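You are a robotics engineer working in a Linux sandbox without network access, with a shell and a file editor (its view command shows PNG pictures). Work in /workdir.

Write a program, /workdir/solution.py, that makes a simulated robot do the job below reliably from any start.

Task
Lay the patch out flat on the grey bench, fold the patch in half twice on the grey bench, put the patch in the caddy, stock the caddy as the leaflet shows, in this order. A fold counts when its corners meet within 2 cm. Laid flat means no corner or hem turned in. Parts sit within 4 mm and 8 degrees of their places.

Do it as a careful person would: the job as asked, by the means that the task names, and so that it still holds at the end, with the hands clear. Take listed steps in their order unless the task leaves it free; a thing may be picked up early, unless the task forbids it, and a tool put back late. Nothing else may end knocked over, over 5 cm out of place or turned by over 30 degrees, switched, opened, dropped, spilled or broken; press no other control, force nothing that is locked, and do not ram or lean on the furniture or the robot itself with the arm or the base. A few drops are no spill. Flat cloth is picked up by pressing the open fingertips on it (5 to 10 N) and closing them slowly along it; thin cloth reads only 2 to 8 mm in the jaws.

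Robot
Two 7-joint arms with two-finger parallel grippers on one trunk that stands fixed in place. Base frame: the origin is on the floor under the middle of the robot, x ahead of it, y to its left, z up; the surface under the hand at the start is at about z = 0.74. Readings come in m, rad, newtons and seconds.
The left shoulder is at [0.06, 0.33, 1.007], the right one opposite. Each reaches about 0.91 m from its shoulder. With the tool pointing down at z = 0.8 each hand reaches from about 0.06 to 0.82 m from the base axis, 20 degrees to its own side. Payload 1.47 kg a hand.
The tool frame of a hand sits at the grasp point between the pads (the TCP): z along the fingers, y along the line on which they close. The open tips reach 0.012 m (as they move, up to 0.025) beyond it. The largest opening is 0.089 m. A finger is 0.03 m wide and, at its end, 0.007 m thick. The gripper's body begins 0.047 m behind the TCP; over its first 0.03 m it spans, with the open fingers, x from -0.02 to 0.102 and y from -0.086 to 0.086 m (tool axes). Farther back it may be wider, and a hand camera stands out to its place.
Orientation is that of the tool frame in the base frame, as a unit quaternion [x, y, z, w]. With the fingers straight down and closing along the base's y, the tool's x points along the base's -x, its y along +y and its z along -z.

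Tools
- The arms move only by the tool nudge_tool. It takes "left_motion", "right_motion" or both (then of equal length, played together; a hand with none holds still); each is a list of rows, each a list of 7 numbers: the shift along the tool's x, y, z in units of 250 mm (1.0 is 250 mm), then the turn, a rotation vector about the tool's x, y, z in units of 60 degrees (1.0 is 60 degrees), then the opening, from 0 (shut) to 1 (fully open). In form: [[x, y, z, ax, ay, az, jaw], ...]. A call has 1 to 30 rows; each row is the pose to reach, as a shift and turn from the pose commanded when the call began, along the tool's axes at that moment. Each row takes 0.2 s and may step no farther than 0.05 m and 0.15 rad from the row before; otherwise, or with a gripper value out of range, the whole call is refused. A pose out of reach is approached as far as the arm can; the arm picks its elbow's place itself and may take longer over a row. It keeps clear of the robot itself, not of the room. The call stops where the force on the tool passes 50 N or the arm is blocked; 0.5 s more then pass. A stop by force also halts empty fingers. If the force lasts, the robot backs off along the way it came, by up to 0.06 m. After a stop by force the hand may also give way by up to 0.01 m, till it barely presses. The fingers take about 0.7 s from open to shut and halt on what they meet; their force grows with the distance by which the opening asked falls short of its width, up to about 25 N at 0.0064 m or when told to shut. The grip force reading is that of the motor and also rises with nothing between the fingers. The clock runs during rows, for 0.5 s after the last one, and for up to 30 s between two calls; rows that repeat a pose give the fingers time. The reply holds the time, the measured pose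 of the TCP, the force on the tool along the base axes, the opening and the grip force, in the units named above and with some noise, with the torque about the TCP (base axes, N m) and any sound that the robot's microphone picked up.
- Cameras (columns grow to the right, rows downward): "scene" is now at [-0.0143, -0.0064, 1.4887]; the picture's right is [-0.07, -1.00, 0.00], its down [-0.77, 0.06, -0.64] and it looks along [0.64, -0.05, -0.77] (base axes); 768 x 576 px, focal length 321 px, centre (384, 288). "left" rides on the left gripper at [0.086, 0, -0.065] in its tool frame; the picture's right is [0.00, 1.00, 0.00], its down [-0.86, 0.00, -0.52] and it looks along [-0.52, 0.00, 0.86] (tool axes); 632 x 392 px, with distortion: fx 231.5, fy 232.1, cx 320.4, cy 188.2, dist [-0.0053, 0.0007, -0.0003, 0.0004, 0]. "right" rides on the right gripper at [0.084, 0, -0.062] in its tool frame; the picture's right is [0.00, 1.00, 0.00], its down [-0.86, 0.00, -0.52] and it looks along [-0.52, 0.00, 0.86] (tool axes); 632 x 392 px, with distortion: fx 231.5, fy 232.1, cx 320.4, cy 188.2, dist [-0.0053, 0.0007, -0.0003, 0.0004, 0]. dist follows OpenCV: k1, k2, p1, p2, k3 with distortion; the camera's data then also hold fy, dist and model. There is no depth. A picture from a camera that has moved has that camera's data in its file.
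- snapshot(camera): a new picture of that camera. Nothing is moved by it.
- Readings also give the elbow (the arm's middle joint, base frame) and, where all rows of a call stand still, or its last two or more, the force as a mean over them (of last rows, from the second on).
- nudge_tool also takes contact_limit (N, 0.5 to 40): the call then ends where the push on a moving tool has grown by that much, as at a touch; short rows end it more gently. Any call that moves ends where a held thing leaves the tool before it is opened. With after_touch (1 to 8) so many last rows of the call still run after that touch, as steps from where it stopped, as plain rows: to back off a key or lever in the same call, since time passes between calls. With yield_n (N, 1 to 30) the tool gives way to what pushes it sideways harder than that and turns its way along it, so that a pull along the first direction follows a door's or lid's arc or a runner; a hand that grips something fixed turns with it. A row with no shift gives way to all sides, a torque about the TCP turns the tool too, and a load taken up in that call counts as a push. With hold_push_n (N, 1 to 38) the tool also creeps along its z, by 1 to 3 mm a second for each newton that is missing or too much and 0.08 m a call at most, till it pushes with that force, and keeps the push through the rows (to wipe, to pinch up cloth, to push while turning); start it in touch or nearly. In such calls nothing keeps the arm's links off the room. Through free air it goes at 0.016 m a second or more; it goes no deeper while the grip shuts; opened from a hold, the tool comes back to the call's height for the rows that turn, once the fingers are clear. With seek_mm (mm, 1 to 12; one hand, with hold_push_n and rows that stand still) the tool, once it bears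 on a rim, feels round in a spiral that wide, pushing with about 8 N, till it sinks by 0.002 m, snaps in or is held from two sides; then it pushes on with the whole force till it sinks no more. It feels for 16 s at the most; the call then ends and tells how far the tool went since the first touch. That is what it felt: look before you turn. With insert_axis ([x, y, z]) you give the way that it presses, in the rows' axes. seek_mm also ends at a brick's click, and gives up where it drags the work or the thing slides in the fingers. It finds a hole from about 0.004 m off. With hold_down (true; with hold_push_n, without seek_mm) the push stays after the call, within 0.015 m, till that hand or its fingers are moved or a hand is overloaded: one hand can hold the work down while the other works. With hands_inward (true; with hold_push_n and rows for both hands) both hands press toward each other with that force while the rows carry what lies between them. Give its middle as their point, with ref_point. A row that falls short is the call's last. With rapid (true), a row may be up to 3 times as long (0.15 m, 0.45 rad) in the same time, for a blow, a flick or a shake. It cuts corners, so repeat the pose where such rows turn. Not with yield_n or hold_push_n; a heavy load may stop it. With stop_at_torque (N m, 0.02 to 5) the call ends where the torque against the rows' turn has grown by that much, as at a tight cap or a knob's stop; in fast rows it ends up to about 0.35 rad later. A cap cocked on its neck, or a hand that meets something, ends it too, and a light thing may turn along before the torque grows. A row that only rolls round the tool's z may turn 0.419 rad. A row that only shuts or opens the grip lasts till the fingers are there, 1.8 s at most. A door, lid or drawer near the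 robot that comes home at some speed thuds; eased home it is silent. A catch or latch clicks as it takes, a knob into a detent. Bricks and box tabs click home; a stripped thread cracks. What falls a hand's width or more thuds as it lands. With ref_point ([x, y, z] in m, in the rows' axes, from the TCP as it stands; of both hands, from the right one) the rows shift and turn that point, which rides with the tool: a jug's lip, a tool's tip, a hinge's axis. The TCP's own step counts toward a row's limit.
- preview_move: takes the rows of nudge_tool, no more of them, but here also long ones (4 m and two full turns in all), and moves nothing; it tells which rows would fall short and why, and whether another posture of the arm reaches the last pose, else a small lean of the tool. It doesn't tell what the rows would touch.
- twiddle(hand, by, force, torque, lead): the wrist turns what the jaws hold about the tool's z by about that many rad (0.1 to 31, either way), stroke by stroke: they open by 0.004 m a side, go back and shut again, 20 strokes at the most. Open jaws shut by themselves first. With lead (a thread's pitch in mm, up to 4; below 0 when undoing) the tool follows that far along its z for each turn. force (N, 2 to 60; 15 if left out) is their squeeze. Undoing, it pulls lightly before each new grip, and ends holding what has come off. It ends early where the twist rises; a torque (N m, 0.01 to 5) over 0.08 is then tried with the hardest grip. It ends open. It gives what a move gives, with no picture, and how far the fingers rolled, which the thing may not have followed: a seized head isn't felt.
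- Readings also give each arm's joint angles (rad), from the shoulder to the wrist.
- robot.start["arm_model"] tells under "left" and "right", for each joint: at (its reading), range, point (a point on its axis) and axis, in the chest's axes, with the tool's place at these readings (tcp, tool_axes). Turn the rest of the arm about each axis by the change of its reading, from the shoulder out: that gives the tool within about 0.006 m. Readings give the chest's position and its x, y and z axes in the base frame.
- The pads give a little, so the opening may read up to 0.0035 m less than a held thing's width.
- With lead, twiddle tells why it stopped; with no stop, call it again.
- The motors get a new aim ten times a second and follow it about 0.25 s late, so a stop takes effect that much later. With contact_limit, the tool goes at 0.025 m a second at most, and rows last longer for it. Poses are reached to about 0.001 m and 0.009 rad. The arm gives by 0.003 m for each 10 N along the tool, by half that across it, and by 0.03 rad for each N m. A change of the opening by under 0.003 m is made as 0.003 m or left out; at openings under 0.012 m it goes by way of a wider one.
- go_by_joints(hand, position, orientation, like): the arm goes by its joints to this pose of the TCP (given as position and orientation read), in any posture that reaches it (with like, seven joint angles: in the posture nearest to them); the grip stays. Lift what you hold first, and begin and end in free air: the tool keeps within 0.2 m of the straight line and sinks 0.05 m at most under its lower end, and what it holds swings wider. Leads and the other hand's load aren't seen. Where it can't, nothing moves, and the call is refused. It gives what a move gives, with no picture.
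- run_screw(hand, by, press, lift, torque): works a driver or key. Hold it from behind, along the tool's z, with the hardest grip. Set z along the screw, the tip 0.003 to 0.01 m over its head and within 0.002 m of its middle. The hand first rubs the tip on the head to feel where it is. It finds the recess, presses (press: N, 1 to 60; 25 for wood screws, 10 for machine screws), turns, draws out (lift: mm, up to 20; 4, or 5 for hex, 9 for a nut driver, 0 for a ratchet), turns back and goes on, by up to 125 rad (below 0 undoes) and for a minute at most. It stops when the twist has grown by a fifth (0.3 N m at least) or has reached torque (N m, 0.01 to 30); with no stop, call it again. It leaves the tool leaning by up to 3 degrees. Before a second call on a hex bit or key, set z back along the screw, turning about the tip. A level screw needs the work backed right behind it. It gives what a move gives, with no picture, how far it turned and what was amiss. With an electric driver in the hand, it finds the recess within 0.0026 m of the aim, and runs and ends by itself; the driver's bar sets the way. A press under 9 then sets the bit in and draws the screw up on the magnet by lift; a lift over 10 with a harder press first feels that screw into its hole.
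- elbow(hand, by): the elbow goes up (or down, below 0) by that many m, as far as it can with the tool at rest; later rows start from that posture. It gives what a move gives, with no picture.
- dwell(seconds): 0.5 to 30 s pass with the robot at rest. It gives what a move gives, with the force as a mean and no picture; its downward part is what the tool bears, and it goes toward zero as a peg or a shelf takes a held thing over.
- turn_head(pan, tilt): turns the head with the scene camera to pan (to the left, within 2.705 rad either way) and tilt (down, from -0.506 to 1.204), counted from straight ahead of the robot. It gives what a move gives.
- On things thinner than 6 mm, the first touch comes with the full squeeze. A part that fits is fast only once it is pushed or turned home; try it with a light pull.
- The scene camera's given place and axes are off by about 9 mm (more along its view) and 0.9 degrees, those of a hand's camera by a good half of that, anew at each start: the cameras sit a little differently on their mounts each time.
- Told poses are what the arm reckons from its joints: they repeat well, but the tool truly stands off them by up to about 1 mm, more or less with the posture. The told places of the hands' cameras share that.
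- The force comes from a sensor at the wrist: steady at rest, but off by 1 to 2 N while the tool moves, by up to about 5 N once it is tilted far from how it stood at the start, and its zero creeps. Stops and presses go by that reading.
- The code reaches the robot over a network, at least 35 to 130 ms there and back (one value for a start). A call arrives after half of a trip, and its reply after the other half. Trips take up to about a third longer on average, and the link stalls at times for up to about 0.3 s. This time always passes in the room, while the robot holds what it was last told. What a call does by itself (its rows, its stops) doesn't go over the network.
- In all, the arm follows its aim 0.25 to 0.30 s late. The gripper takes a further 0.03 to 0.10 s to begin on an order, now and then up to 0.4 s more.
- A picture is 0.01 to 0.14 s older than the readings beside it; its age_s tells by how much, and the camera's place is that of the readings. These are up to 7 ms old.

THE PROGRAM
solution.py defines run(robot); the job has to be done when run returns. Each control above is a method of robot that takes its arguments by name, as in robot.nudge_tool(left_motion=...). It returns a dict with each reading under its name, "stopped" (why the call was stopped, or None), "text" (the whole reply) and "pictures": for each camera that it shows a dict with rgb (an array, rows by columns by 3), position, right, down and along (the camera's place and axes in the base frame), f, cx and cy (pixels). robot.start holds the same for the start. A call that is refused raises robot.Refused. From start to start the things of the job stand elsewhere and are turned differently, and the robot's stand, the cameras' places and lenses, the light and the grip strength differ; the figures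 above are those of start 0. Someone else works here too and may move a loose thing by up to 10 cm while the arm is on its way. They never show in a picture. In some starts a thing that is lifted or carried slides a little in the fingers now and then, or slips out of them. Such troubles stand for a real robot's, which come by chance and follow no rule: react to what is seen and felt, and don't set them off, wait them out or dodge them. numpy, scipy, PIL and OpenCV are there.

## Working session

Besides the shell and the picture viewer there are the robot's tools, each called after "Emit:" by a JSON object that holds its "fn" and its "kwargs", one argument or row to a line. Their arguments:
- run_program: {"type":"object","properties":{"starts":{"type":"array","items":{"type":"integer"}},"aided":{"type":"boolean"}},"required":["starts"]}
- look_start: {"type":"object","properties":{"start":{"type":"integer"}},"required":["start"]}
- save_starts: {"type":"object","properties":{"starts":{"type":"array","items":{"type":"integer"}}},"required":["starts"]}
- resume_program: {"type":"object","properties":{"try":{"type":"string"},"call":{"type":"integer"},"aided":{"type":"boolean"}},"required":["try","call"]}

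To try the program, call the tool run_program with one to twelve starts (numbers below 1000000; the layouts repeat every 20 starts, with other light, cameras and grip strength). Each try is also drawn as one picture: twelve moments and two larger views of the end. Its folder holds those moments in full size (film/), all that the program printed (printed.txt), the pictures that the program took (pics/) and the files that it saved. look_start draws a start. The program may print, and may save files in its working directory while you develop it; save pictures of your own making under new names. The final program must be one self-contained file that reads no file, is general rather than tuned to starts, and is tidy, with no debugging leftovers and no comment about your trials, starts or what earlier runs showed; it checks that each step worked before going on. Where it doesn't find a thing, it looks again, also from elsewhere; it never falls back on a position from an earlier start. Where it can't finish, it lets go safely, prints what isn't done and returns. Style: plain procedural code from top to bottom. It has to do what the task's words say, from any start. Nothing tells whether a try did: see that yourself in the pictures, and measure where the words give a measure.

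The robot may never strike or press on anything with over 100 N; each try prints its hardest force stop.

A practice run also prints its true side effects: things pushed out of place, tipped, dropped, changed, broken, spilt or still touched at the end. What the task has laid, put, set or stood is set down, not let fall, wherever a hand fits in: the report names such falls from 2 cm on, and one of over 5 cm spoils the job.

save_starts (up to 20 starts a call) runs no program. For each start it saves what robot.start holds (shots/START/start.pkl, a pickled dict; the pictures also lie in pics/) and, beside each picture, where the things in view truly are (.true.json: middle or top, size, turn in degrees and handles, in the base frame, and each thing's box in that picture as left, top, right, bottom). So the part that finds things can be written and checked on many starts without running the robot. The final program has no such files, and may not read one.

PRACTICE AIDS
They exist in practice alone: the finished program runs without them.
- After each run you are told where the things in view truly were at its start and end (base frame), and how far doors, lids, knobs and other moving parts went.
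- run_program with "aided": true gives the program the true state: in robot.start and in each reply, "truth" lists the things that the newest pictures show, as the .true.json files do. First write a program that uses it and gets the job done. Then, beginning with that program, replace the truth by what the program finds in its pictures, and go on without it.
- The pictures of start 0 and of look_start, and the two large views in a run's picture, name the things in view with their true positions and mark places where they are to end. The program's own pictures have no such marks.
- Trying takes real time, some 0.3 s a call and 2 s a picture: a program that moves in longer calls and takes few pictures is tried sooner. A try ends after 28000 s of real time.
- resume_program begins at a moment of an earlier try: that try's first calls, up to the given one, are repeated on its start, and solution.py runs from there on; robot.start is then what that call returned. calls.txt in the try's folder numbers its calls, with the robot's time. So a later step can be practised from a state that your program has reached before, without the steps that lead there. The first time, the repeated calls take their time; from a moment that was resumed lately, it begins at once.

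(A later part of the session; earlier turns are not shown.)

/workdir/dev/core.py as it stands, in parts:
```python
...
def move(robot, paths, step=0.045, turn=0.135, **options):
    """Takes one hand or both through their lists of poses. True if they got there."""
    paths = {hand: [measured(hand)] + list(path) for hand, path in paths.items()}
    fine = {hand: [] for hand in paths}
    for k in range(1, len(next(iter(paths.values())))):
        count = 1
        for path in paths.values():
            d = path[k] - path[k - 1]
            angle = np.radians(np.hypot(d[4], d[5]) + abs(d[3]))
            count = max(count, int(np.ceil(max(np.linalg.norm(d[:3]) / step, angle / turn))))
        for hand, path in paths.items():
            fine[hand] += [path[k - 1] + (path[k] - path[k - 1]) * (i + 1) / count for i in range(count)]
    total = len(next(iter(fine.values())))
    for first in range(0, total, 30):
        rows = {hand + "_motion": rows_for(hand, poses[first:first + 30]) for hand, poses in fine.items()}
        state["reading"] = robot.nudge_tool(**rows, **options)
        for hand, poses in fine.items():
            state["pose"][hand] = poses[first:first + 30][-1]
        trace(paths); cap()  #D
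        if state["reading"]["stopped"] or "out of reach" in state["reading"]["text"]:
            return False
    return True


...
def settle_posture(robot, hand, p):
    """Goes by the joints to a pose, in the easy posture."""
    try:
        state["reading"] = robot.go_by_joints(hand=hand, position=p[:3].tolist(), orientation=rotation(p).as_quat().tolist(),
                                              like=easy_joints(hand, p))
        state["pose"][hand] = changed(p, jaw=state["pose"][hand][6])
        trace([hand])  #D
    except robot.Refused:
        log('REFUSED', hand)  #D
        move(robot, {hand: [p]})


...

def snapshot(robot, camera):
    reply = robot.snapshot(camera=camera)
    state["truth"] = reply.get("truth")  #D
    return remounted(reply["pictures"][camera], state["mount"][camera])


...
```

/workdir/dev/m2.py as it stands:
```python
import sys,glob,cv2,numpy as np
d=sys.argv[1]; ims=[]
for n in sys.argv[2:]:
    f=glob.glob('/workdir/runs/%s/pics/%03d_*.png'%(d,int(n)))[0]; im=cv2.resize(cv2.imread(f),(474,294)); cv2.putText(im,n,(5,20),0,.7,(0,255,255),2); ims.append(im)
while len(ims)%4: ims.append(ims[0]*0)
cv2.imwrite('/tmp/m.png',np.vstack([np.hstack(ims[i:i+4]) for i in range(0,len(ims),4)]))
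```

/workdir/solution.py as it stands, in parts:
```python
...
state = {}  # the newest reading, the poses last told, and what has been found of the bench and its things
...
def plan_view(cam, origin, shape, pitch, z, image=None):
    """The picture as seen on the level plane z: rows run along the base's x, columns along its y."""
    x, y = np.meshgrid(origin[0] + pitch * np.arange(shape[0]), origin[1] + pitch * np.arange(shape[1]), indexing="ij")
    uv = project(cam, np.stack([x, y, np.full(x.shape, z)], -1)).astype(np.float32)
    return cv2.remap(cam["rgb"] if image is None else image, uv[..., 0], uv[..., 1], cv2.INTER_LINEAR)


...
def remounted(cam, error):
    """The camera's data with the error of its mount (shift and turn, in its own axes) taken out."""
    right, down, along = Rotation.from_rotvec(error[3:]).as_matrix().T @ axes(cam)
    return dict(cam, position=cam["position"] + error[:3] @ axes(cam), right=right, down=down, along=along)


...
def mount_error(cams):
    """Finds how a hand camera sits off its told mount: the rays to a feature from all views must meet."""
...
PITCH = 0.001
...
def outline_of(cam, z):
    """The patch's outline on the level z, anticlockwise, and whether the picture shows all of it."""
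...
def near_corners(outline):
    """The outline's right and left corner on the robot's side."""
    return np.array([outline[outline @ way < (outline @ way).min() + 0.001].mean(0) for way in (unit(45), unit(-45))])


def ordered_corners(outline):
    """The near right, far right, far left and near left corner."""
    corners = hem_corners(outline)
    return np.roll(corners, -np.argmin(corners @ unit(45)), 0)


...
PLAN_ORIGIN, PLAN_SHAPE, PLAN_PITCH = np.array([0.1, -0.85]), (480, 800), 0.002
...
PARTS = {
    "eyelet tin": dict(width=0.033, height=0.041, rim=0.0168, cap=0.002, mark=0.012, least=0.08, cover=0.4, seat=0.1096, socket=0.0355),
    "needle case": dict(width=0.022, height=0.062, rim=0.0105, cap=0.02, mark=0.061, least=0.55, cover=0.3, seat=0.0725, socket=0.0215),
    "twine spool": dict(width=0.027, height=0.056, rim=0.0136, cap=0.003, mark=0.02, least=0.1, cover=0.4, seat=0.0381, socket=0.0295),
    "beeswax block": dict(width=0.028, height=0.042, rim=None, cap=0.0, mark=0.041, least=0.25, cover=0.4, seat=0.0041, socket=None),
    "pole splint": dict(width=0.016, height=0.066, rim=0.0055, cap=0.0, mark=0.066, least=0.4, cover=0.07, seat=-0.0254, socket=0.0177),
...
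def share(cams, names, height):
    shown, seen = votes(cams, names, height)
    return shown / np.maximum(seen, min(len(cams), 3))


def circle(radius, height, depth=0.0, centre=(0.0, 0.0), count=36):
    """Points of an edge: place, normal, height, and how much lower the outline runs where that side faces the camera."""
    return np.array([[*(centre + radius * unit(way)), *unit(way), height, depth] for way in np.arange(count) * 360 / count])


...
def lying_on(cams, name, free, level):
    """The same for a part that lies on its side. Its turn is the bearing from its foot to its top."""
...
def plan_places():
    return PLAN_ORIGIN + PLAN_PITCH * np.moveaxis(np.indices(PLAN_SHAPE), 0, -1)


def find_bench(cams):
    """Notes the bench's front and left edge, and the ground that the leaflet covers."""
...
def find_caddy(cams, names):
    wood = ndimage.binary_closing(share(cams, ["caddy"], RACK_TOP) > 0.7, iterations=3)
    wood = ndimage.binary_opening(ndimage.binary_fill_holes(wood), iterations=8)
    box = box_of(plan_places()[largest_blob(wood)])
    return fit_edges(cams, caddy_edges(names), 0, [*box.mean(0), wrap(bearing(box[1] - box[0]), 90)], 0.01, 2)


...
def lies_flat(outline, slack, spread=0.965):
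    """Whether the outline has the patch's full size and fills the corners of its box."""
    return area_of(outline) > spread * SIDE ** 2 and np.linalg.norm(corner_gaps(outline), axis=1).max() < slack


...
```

View /tmp/m.png

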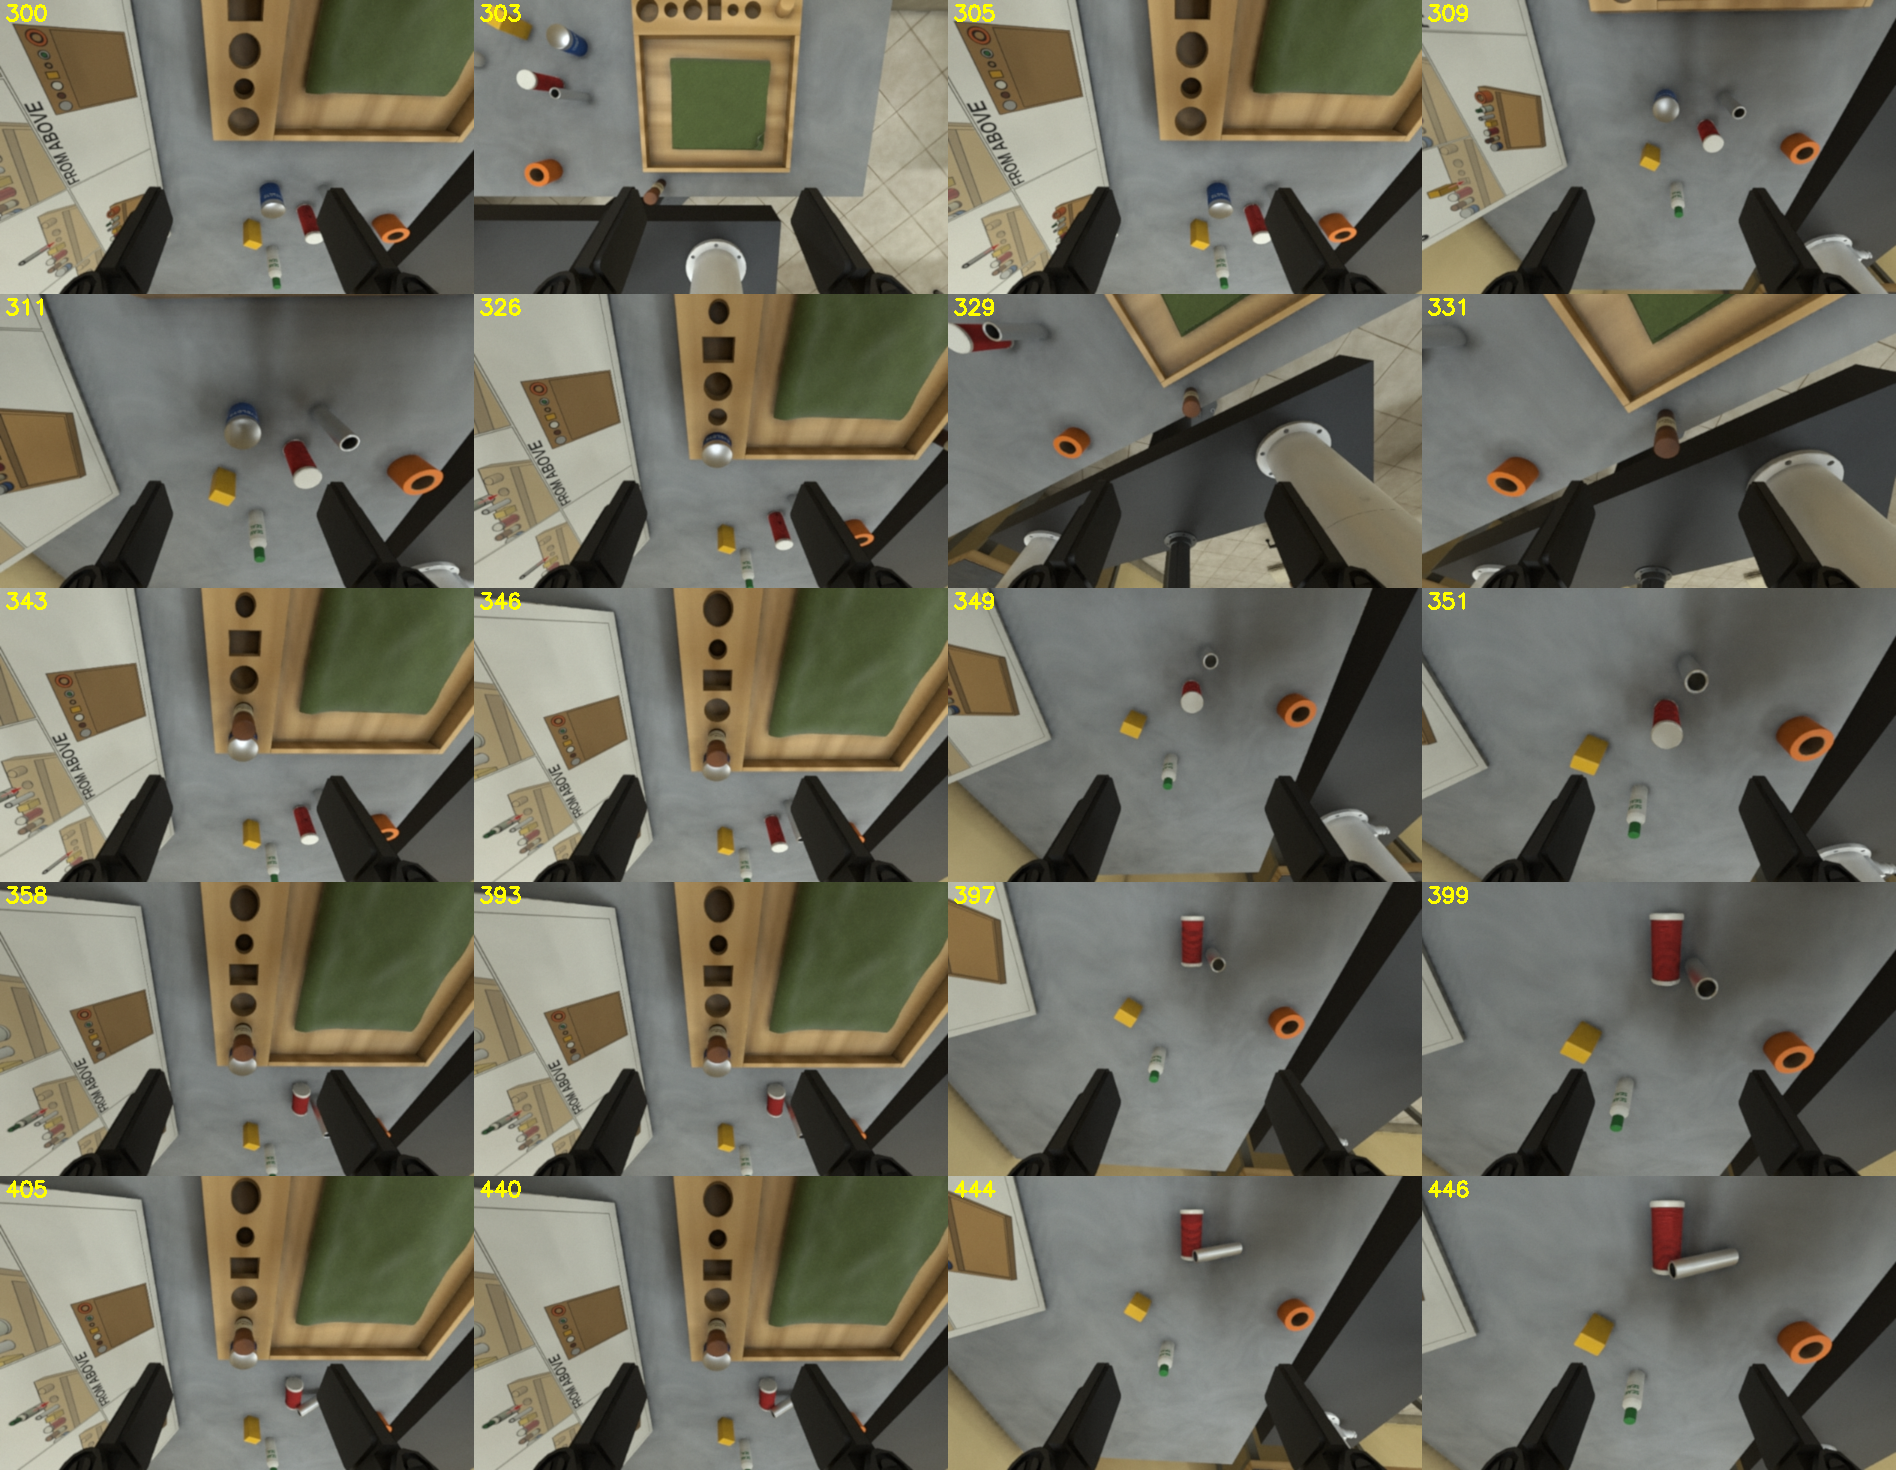

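```bash
cd /workdir; python3 dev/m2.py 055_start233 459 461 473 546 548 551 553 577 587 590 592 597 631 635 637 671 674 676 715 718; sed -n 505,670p runs/055_start233/calls.txt | sed 's/nudge_tool/n/; s/snapshot/S/; s/go_by_joints/J/; s/ s / /' | tr '\n' ';'; cat runs/055_start233/pics/590_right.json
```

```text
505 1031.6 S;506 1035.0 n;507 1035.1 S;508 1038.7 n;509 1038.8 S;510 1044.2 n;511 1044.3 S;512 1048.8 n;513 1048.9 S;514 1052.5 n;515 1052.6 S;516 1053.4 n;517 1056.4 J;518 1058.6 n;519 1058.7 S;520 1062.7 n;521 1062.8 S;522 1066.4 n;523 1066.5 S;524 1071.8 n;525 1071.9 S;526 1075.9 n;527 1076.0 S;528 1079.8 n;529 1079.9 S;530 1080.9 n;531 1083.6 J;532 1093.2 n;533 1093.3 S;534 1095.0 n;535 1096.3 n;536 1096.4 S;537 1097.8 n;538 1097.9 S;539 1099.6 n;540 1100.7 n;541 1102.3 n;542 1104.1 n;543 1104.2 S;544 1105.5 n;545 1108.8 J;546 1110.6 J;547 1113.0 n;548 1113.1 S;549 1116.5 n;550 1116.6 S;551 1120.2 n;552 1120.3 S;553 1125.8 n;554 1125.9 S;555 1130.3 n;556 1130.4 S;557 1134.0 n;558 1134.1 S;559 1134.9 n;560 1137.8 J;561 1140.0 n;562 1140.1 S;563 1144.1 n;564 1144.2 S;565 1147.9 n;566 1147.9 S;567 1153.2 n;568 1153.2 S;569 1157.3 n;570 1157.4 S;571 1161.4 n;572 1161.5 S;573 1162.3 n;574 1165.1 J;575 1174.7 n;576 1174.8 S;577 1178.0 n;578 1179.6 n;579 1179.7 S;580 1182.6 n;581 1182.7 S;582 1184.0 n;583 1187.3 J;584 1189.1 J;585 1191.6 n;586 1191.6 S;587 1195.1 n;588 1195.2 S;589 1198.8 n;590 1198.9 S;591 1204.3 n;592 1204.4 S;593 1208.8 n;594 1208.9 S;595 1212.5 n;596 1212.6 S;597 1213.4 n;598 1216.5 J;599 1218.7 n;600 1218.8 S;601 1222.9 n;602 1222.9 S;603 1226.6 n;604 1226.7 S;605 1231.9 n;606 1232.0 S;607 1236.0 n;608 1236.1 S;609 1239.9 n;610 1240.0 S;611 1240.8 n;612 1243.4 J;613 1253.9 n;614 1254.0 S;615 1255.7 n;616 1256.9 n;617 1257.0 S;618 1258.5 n;619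 1258.5 S;620 1260.2 n;621 1261.3 n;622 1263.7 n;623 1266.4 n;624 1266.5 S;625 1267.8 n;626 1271.0 J;627 1272.9 J;628 1275.3 n;629 1275.4 S;630 1278.8 n;631 1278.9 S;632 1282.5 n;633 1282.6 S;634 1288.1 n;635 1288.2 S;636 1292.6 n;637 1292.7 S;638 1296.3 n;639 1296.4 S;640 1297.3 n;641 1300.3 J;642 1302.5 n;643 1302.6 S;644 1306.6 n;645 1306.7 S;646 1310.3 n;647 1310.4 S;648 1315.7 n;649 1315.8 S;650 1319.8 n;651 1319.9 S;652 1323.7 n;653 1323.8 S;654 1324.6 n;655 1327.3 J;656 1338.1 n;657 1338.2 S;658 1340.1 n;659 1341.3 n;660 1341.4 S;661 1342.9 n;662 1343.0 S;663 1344.6 n;664 1345.7 n;665 1347.4 n;666 1349.4 n;667 1349.5 S;668 1350.8 n;669 1354.0 J;670 1354.9 J;{"position": [0.6527, -0.309, 1.005], "right": [-0.9962, 0.0876, -0.0012], "down": [0.0743, 0.8523, 0.5178], "along": [0.0464, 0.5157, -0.8554], "f": 231.5, "cx": 320.4, "cy": 188.2, "fy": 232.1, "dist": [-0.0053, 0.0007, -0.0003, 0.0004, 0], "model": "radial", "age_s": 0.018}
```

View /tmp/m.png

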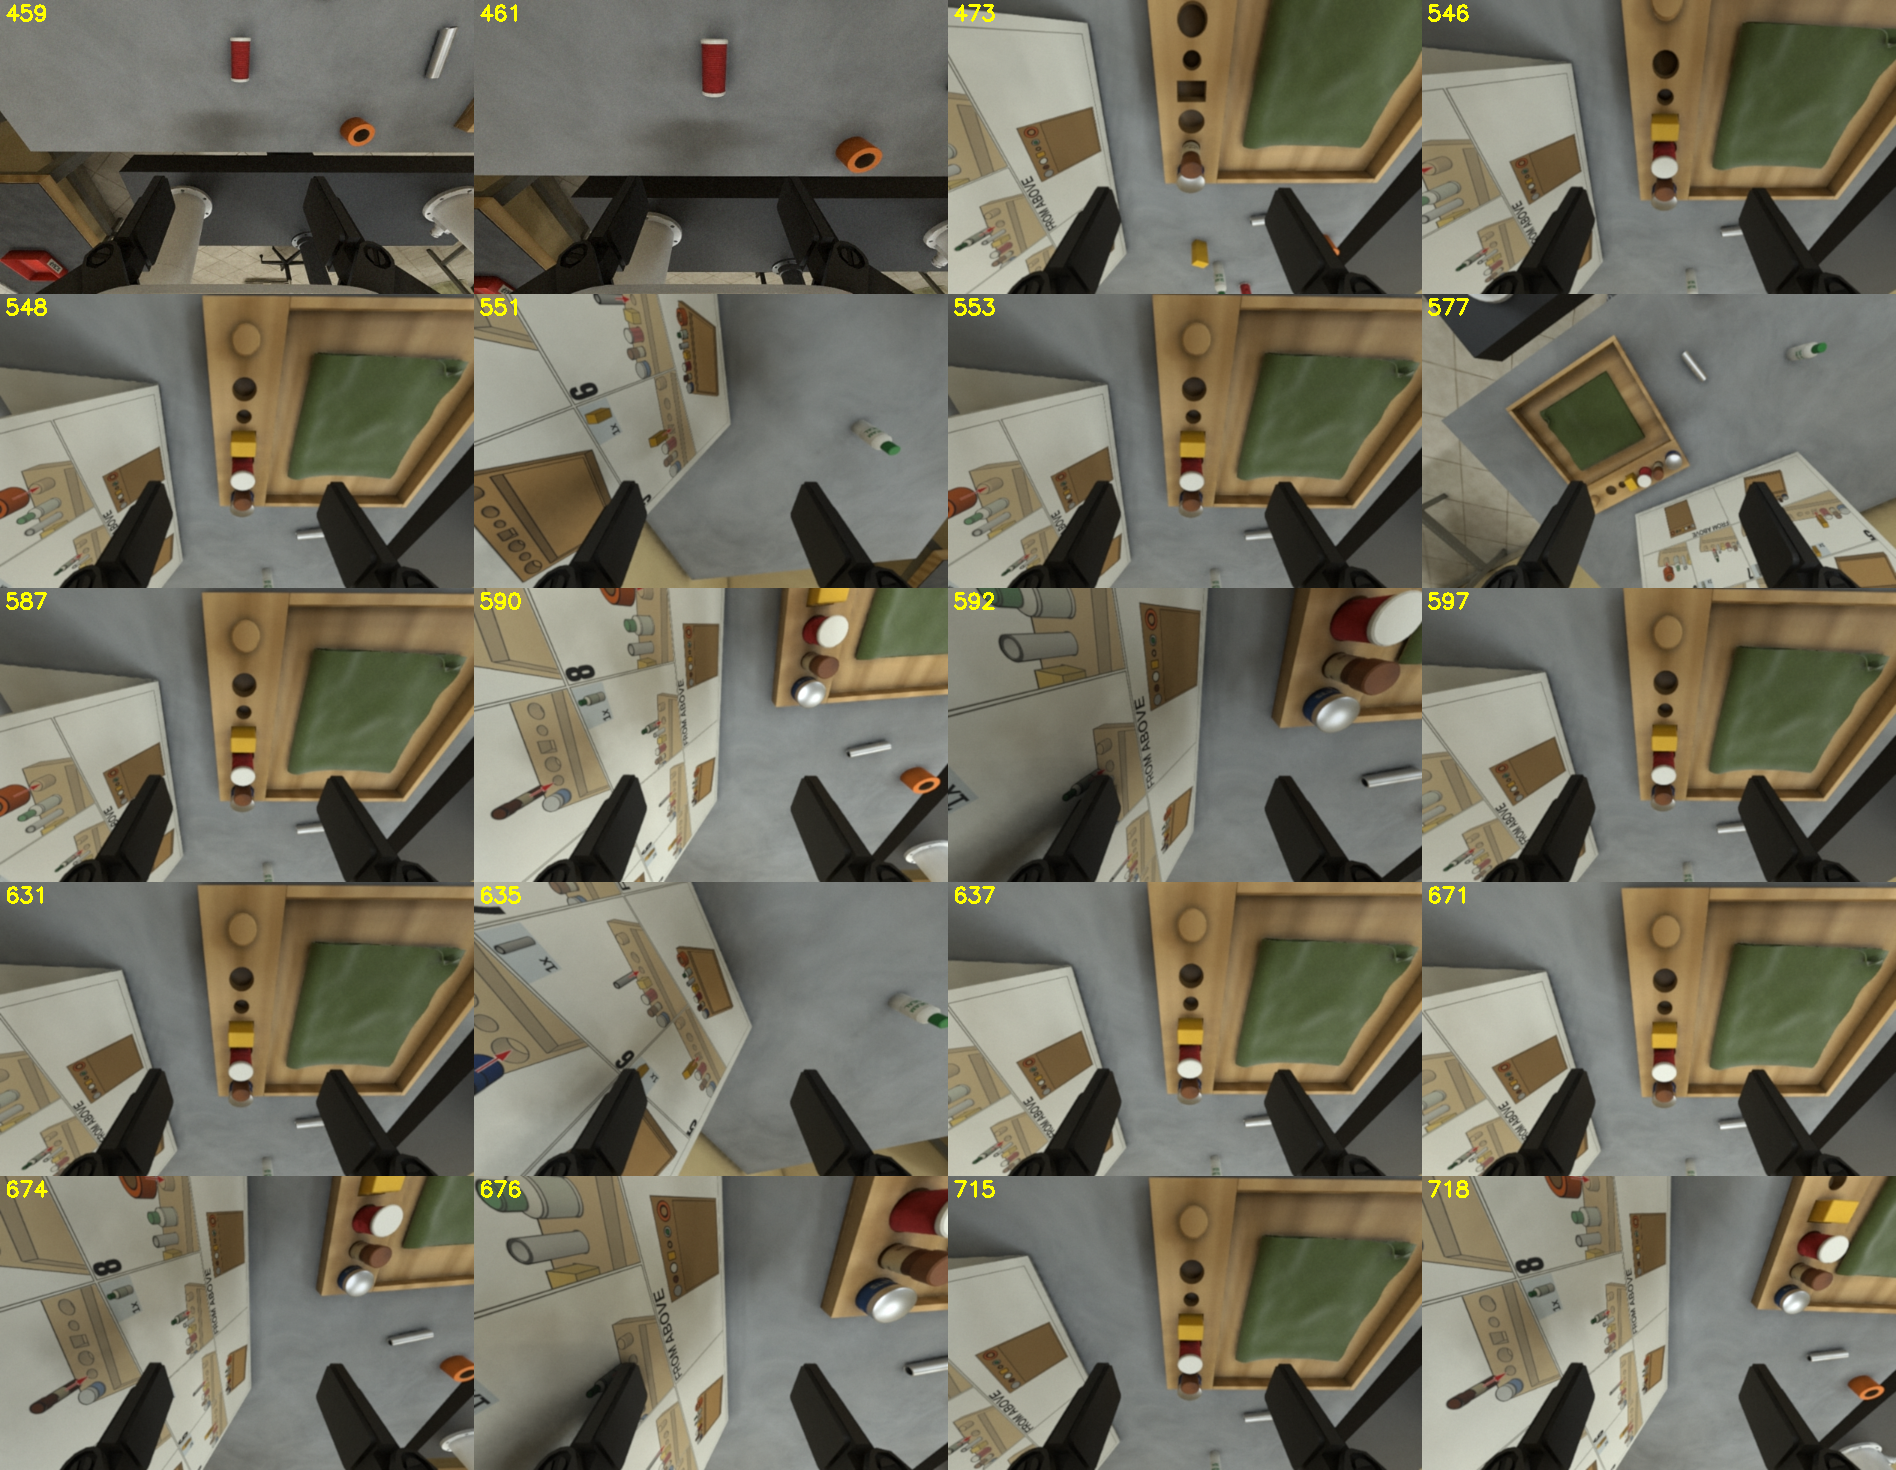

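```bash
cd /workdir; cat > dev/off.py <<'E'
import sys,glob,json,time,cv2,numpy as np
def load(d,n):
    f=glob.glob('/workdir/runs/%s/pics/%03d_*.png'%(d,int(n)))[0]
    c=json.load(open(f[:-4]+'.json')); c={k:(np.array(v) if isinstance(v,list) else v) for k,v in c.items()}
    c['rgb']=cv2.imread(f)[...,::-1].copy(); c['hand']=f[:-4].split('_')[-1]; return c
def numbers(d): return sorted({int(f.split('/')[-1].split('_')[0]) for f in glob.glob('/workdir/runs/%s/pics/*.png'%d)})
def setup(d):
    state.update(bench_z=.74,obstacles=[],mistaken=[],surveys=0,mount={})
    ns=numbers(d)[1:13]; cams=[]
    for hand,k in (('left',ns[:6]),('right',ns[6:])):
        v=[load(d,n) for n in k]; state['mount'][hand]=mount_error(v); cams+=[remounted(c,state['mount'][hand]) for c in v]; find_bench(cams)
    state['caddy']=find_caddy(cams,PARTS)[0]; return cams
def get(d,n):
    c=load(d,n); return remounted(c,state['mount'].get(c['hand'],np.zeros(6)))
E
cat > /tmp/t.py <<'E'
exec(open('/workdir/solution.py').read()); exec(open('/workdir/dev/off.py').read())
d='055_start233'; c0=setup(d); print(state['front'],state['left'],state['caddy'],state['leaflet'].min(0),state['leaflet'].max(0))
cams=[get(d,n) for n in (558,560,562,564,566,568,572,575,577,579,581,583)]
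import pickle; pickle.dump((state,cams,c0),open('/tmp/s233.pkl','wb'))
cells=plan_places(); free=(cells[...,0]>state['front'])&(cells[...,0]<state['front']+.5)
for f in lying_on(cams,'pole splint',free,0): print(f['place'].round(3),f['shown'],f['clear'])
im=np.dstack([share(cams,['bright'],.012),share(cams,['bench'],0),0*free])*255
for p in state['leaflet']: cv2.circle(im,tuple(((p-PLAN_ORIGIN)/PLAN_PITCH).astype(int)[::-1].tolist()),1,(0,0,255),-1)
cv2.imwrite('/tmp/a.png',cv2.resize(im[::-1,::-1].astype(np.uint8),None,fx=1.5,fy=1.5))
E
python3 /tmp/t.py
```

```text
0.22129680000000002 0.62 [ 0.42629992 -0.33075003 -0.1365    ] [ 0.66 -0.45] [0.81 0.01]
[ 6.77000e-01 -7.20000e-02  2.56226e+02] 0.9801152 0.39620514533780365
[ 6.74000e-01 -8.40000e-02  2.59875e+02] 0.8926098 0.3845632162438818
[ 6.79000e-01 -4.50000e-02  1.07115e+02] 0.89158374 0.36453983395598655
```

View /tmp/a.png

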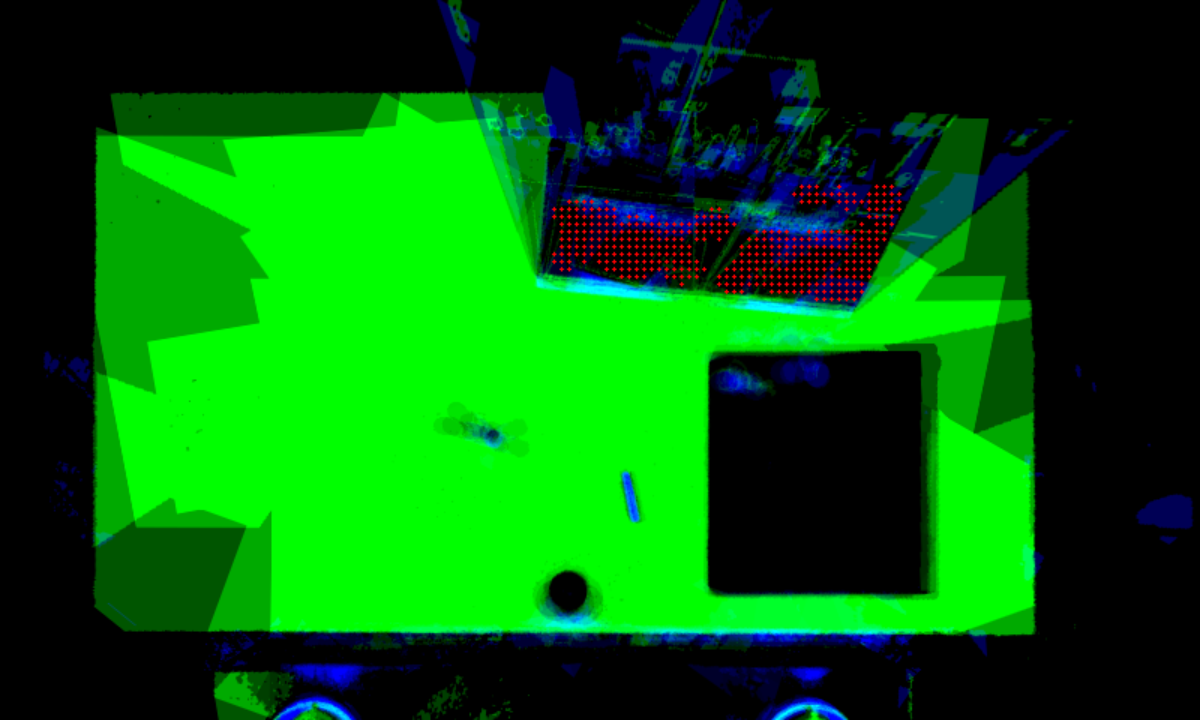

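```bash
cd /workdir; cat > /tmp/t2.py <<'E'
exec(open('/workdir/solution.py').read()); exec(open('/workdir/dev/off.py').read())
import os
ims=[]
for d in sorted(glob.glob('/workdir/runs/055_start*')):
    d=os.path.basename(d); last=None
    for n in numbers(d)[13:]:
        f=glob.glob('/workdir/runs/%s/pics/%03d_*.json'%(d,n))[0]
        c=json.load(open(f))
        if 'right' in f.split('/')[-1] and abs(c['position'][2]-1.072)<.012 and c['along'][2]<-.97 and c['position'][1]<-.25: last=n
    c=load(d,last); o=outline_of(c,.755)[0]; k=near_corners(o)[0]
    im=plan_view(c,k-.03,(300,300),.0003,.755)[::-1,::-1,::-1].copy(); im=np.clip(im*1.5,0,255).astype(np.uint8); cv2.putText(im,d[-3:]+':%d'%last,(5,20),0,.7,(0,255,255),2); ims.append(im)
cv2.imwrite('/tmp/b.png',np.vstack([np.hstack(ims[i:i+4]) for i in range(0,12,4)]))
E
python3 /tmp/t2.py
```

```text
(no output)
```

View /tmp/b.png

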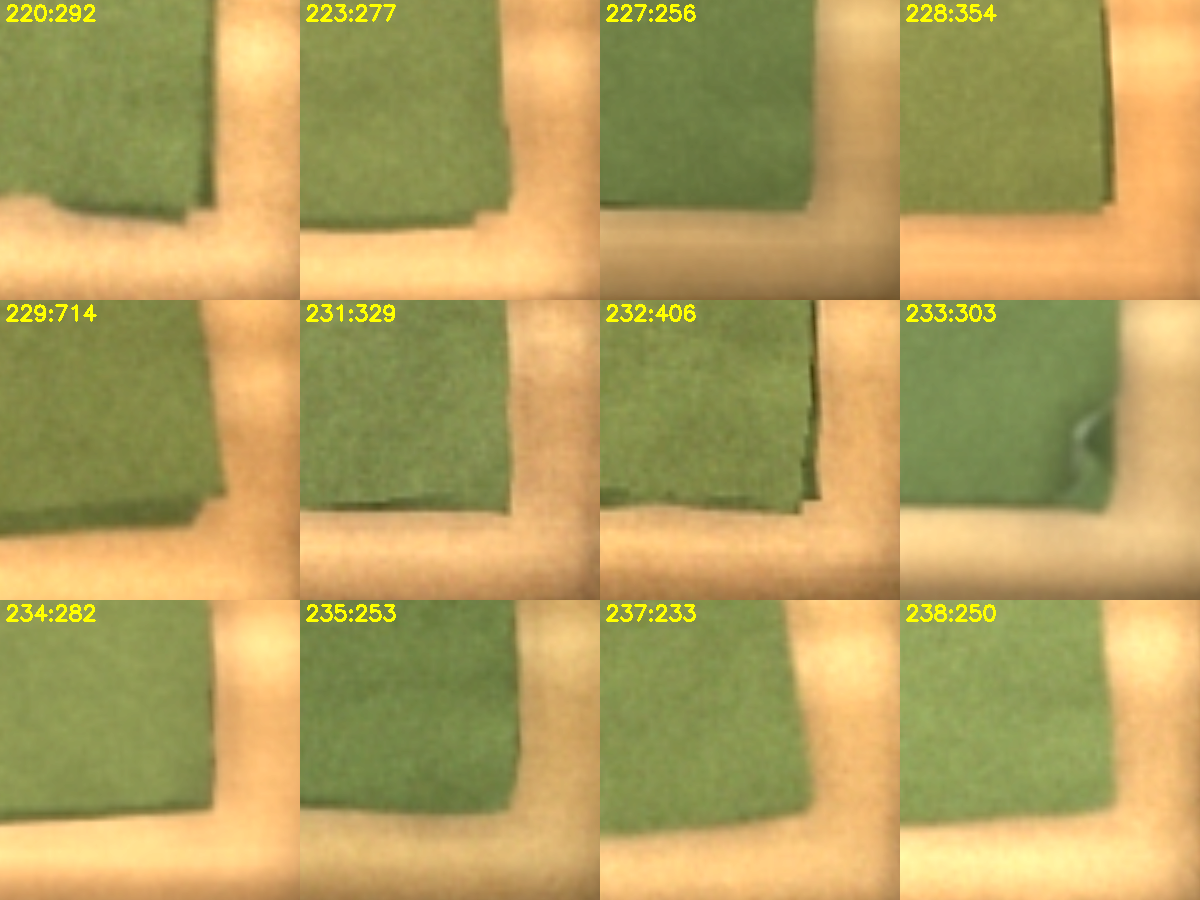

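```bash
cd /workdir; cat > /tmp/t2.py <<'E'
exec(open('/workdir/solution.py').read()); exec(open('/workdir/dev/off.py').read())
d='055_start233'; ims=[]
for n in (208,229,238,248,264,276,284,303):
    c=load(d,n); z=.755 if n==303 else .745; o=outline_of(c,z)[0]; k=(o.min(0)+o.max(0))/2; r=np.ptp(o,axis=0).max()/2+.02
    im=plan_view(c,k-r,(440,440),2*r/440,z)[::-1,::-1,::-1].copy(); im=np.clip(im*1.7,0,255).astype(np.uint8); cv2.putText(im,str(n),(5,20),0,.7,(0,255,255),2); ims.append(im)
cv2.imwrite('/tmp/b.png',np.vstack([np.hstack(ims[i:i+4]) for i in range(0,8,4)]))
E
python3 /tmp/t2.py
```

```text
(no output)
```

View /tmp/b.png

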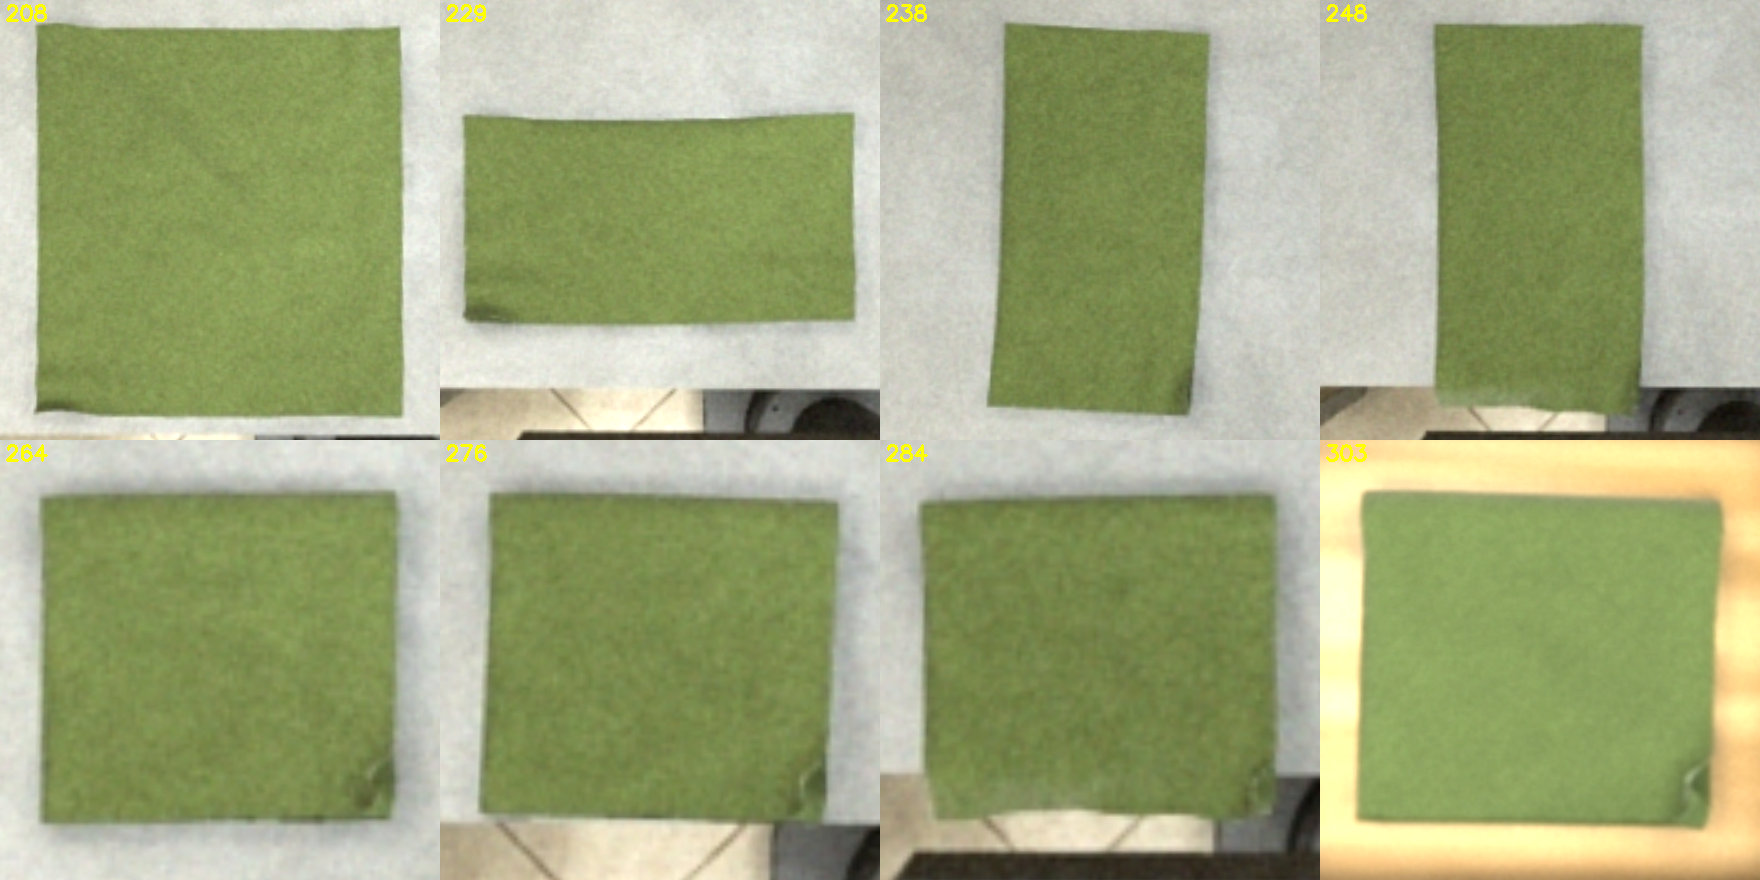

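```bash
cd /workdir; cat > /tmp/t3.py <<'E'
exec(open('/workdir/solution.py').read())
import pickle,glob,sys
def shade(cam,outline,z=.743):
    origin=outline.min(0)-.01; shape=tuple(((np.ptp(outline,axis=0)+.02)/PITCH).astype(int))
    light=plan_view(cam,origin,shape,PITCH,z,np.log(cam['rgb'].sum(2,dtype=np.float32)+10))
    mask=cv2.fillPoly(np.zeros(shape,np.uint8),[np.round((outline-origin)/PITCH).astype(np.int32)[:,::-1]],1)
    m=(cv2.distanceTransform(mask,cv2.DIST_L2,3)>4).astype(np.float32)
    fine=cv2.GaussianBlur(light*m,(0,0),2.5)/np.maximum(cv2.GaussianBlur(m,(0,0),2.5),1e-6)
    cells=origin+PITCH*np.moveaxis(np.indices(shape),0,-1); out=[]
    for c in ordered_corners(outline):
        r=np.linalg.norm(cells-c,axis=2); ref=np.median(fine[(m>0)&(r<.07)]); v=fine[(m>0)&(r<.035)]-ref
        out.append((v.min(),v.max()) if len(v) else (0,0))
    return np.array(out)
if __name__=='__main__':
    rows=[]
    for f in sorted(glob.glob('/workdir/runs/05[0-4]_start*/k*_see.pkl')+glob.glob('/workdir/runs/04[6-9]_start*/k*_see.pkl')):
        d=pickle.load(open(f,'rb')); t=[t for t in d['truth'] or [] if t['name']=='patch']
        if not t: continue
        o=outline_of(d['cam'],.743)[0]
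        if o is None or not lies_flat(o,.019): continue
        s=shade(d['cam'],o); T=np.array(t[0]['own_corners'])
        for k,c in enumerate(ordered_corners(o)):
            j=np.argmin(np.linalg.norm(T[:,:2]-c,axis=1)); rows.append((f[14:],k,1000*T[j,2]-740,1000*np.linalg.norm(T[j,:2]-c),*s[k]))
    pickle.dump(rows,open('/tmp/rows.pkl','wb'))
    print(len(rows))
    for r in sorted(rows,key=lambda r:r[4])[:30]: print('%-32s k%d z%3d off%3d dark %.2f light %.2f'%r)
    print()
    for r in sorted(rows,key=lambda r:-r[2])[:30]: print('%-32s k%d z%3d off%3d dark %.2f light %.2f'%r)
E
time python3 /tmp/t3.py
```

```text
600
052_start170/k049_see.pkl        k1 z 17 off 17 dark -0.55 light 0.06
052_start179/k041_see.pkl        k1 z  6 off 22 dark -0.38 light 0.03
052_start170/k057_see.pkl        k1 z  5 off 20 dark -0.37 light -0.00
053_start191/k038_see.pkl        k1 z 25 off 11 dark -0.37 light 0.01
052_start179/k042_see.pkl        k1 z 10 off 19 dark -0.37 light 0.05
052_start179/k025_see.pkl        k3 z 15 off 11 dark -0.36 light 0.01
046_start3/k029_see.pkl          k0 z 19 off  8 dark -0.36 light 0.02
052_start179/k049_see.pkl        k1 z 10 off 18 dark -0.34 light 0.06
052_start179/k050_see.pkl        k1 z 10 off 19 dark -0.32 light 0.08
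052_start179/k024_see.pkl        k3 z 14 off 11 dark -0.32 light 0.02
052_start179/k063_see.pkl        k3 z 10 off  4 dark -0.32 light 0.04
053_start191/k036_see.pkl        k1 z 23 off 11 dark -0.30 light 0.06
052_start179/k062_see.pkl        k0 z 20 off 10 dark -0.30 light 0.02
052_start179/k045_see.pkl        k3 z 11 off 27 dark -0.30 light 0.02
052_start179/k041_see.pkl        k0 z 14 off 11 dark -0.29 light 0.02
052_start179/k042_see.pkl        k0 z 13 off  7 dark -0.29 light 0.01
052_start179/k048_see.pkl        k0 z 16 off 17 dark -0.28 light 0.06
052_start179/k065_see.pkl        k1 z  8 off 16 dark -0.26 light 0.08
052_start179/k065_see.pkl        k0 z  8 off  2 dark -0.25 light 0.02
053_start191/k035_see.pkl        k1 z 23 off 14 dark -0.25 light 0.03
052_start179/k044_see.pkl        k2 z 10 off 26 dark -0.24 light 0.01
052_start179/k066_see.pkl        k0 z  8 off  4 dark -0.24 light 0.06
052_start163/k023_see.pkl        k1 z  6 off  1 dark -0.23 light 0.19
053_start180/k019_see.pkl        k0 z 20 off 11 dark -0.23 light 0.02
052_start169/k018_see.pkl        k1 z  8 off  3 dark -0.23 light 0.12
053_start180/k018_see.pkl        k0 z 19 off 13 dark -0.23 light 0.03
052_start179/k064_see.pkl        k3 z  7 off  2 dark -0.23 light 0.05
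054_start201/k026_see.pkl        k3 z  1 off  7 dark -0.22 light 0.04
053_start185/k034_see.pkl        k1 z 12 off  6 dark -0.22 light 0.05
052_start179/k062_see.pkl        k3 z 10 off 19 dark -0.21 light 0.04

053_start191/k038_see.pkl        k1 z 25 off 11 dark -0.37 light 0.01
053_start191/k035_see.pkl        k1 z 23 off 14 dark -0.25 light 0.03
053_start191/k036_see.pkl        k1 z 23 off 11 dark -0.30 light 0.06
052_start179/k062_see.pkl        k0 z 20 off 10 dark -0.30 light 0.02
053_start180/k019_see.pkl        k0 z 20 off 11 dark -0.23 light 0.02
046_start3/k029_see.pkl          k0 z 19 off  8 dark -0.36 light 0.02
053_start180/k018_see.pkl        k0 z 19 off 13 dark -0.23 light 0.03
052_start170/k049_see.pkl        k1 z 17 off 17 dark -0.55 light 0.06
052_start179/k048_see.pkl        k0 z 16 off 17 dark -0.28 light 0.06
053_start185/k034_see.pkl        k3 z 16 off  9 dark -0.14 light 0.00
053_start198/k037_see.pkl        k2 z 16 off  7 dark -0.04 light 0.04
054_start206/k016_see.pkl        k2 z 16 off  6 dark -0.07 light 0.09
052_start179/k025_see.pkl        k3 z 15 off 11 dark -0.36 light 0.01
053_start182/k017_see.pkl        k1 z 15 off 12 dark -0.15 light 0.01
053_start198/k038_see.pkl        k2 z 15 off  4 dark -0.03 light 0.03
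046_start6/k023_see.pkl          k2 z 14 off 12 dark -0.09 light 0.02
052_start179/k024_see.pkl        k3 z 14 off 11 dark -0.32 light 0.02
052_start179/k041_see.pkl        k0 z 14 off 11 dark -0.29 light 0.02
053_start181/k017_see.pkl        k3 z 14 off  6 dark -0.14 light -0.01
046_start6/k024_see.pkl          k2 z 13 off  5 dark -0.07 light 0.00
052_start179/k042_see.pkl        k0 z 13 off  7 dark -0.29 light 0.01
052_start179/k068_see.pkl        k2 z 13 off 13 dark -0.11 light 0.01
053_start181/k045_see.pkl        k0 z 13 off  3 dark -0.17 light 0.04
053_start181/k044_see.pkl        k0 z 12 off  5 dark -0.15 light 0.08
053_start185/k034_see.pkl        k1 z 12 off  6 dark -0.22 light 0.05
053_start194/k045_see.pkl        k0 z 12 off  6 dark -0.13 light 0.02
054_start202/k024_see.pkl        k0 z 12 off  4 dark -0.09 light 0.08
052_start179/k045_see.pkl        k3 z 11 off 27 dark -0.30 light 0.02
052_start179/k064_see.pkl        k1 z 11 off  4 dark -0.04 light 0.06
052_start179/k067_see.pkl        k2 z 11 off 16 dark -0.09 light 0.02
real	0m48.831s
user	0m38.468s
sys	0m9.513s
```

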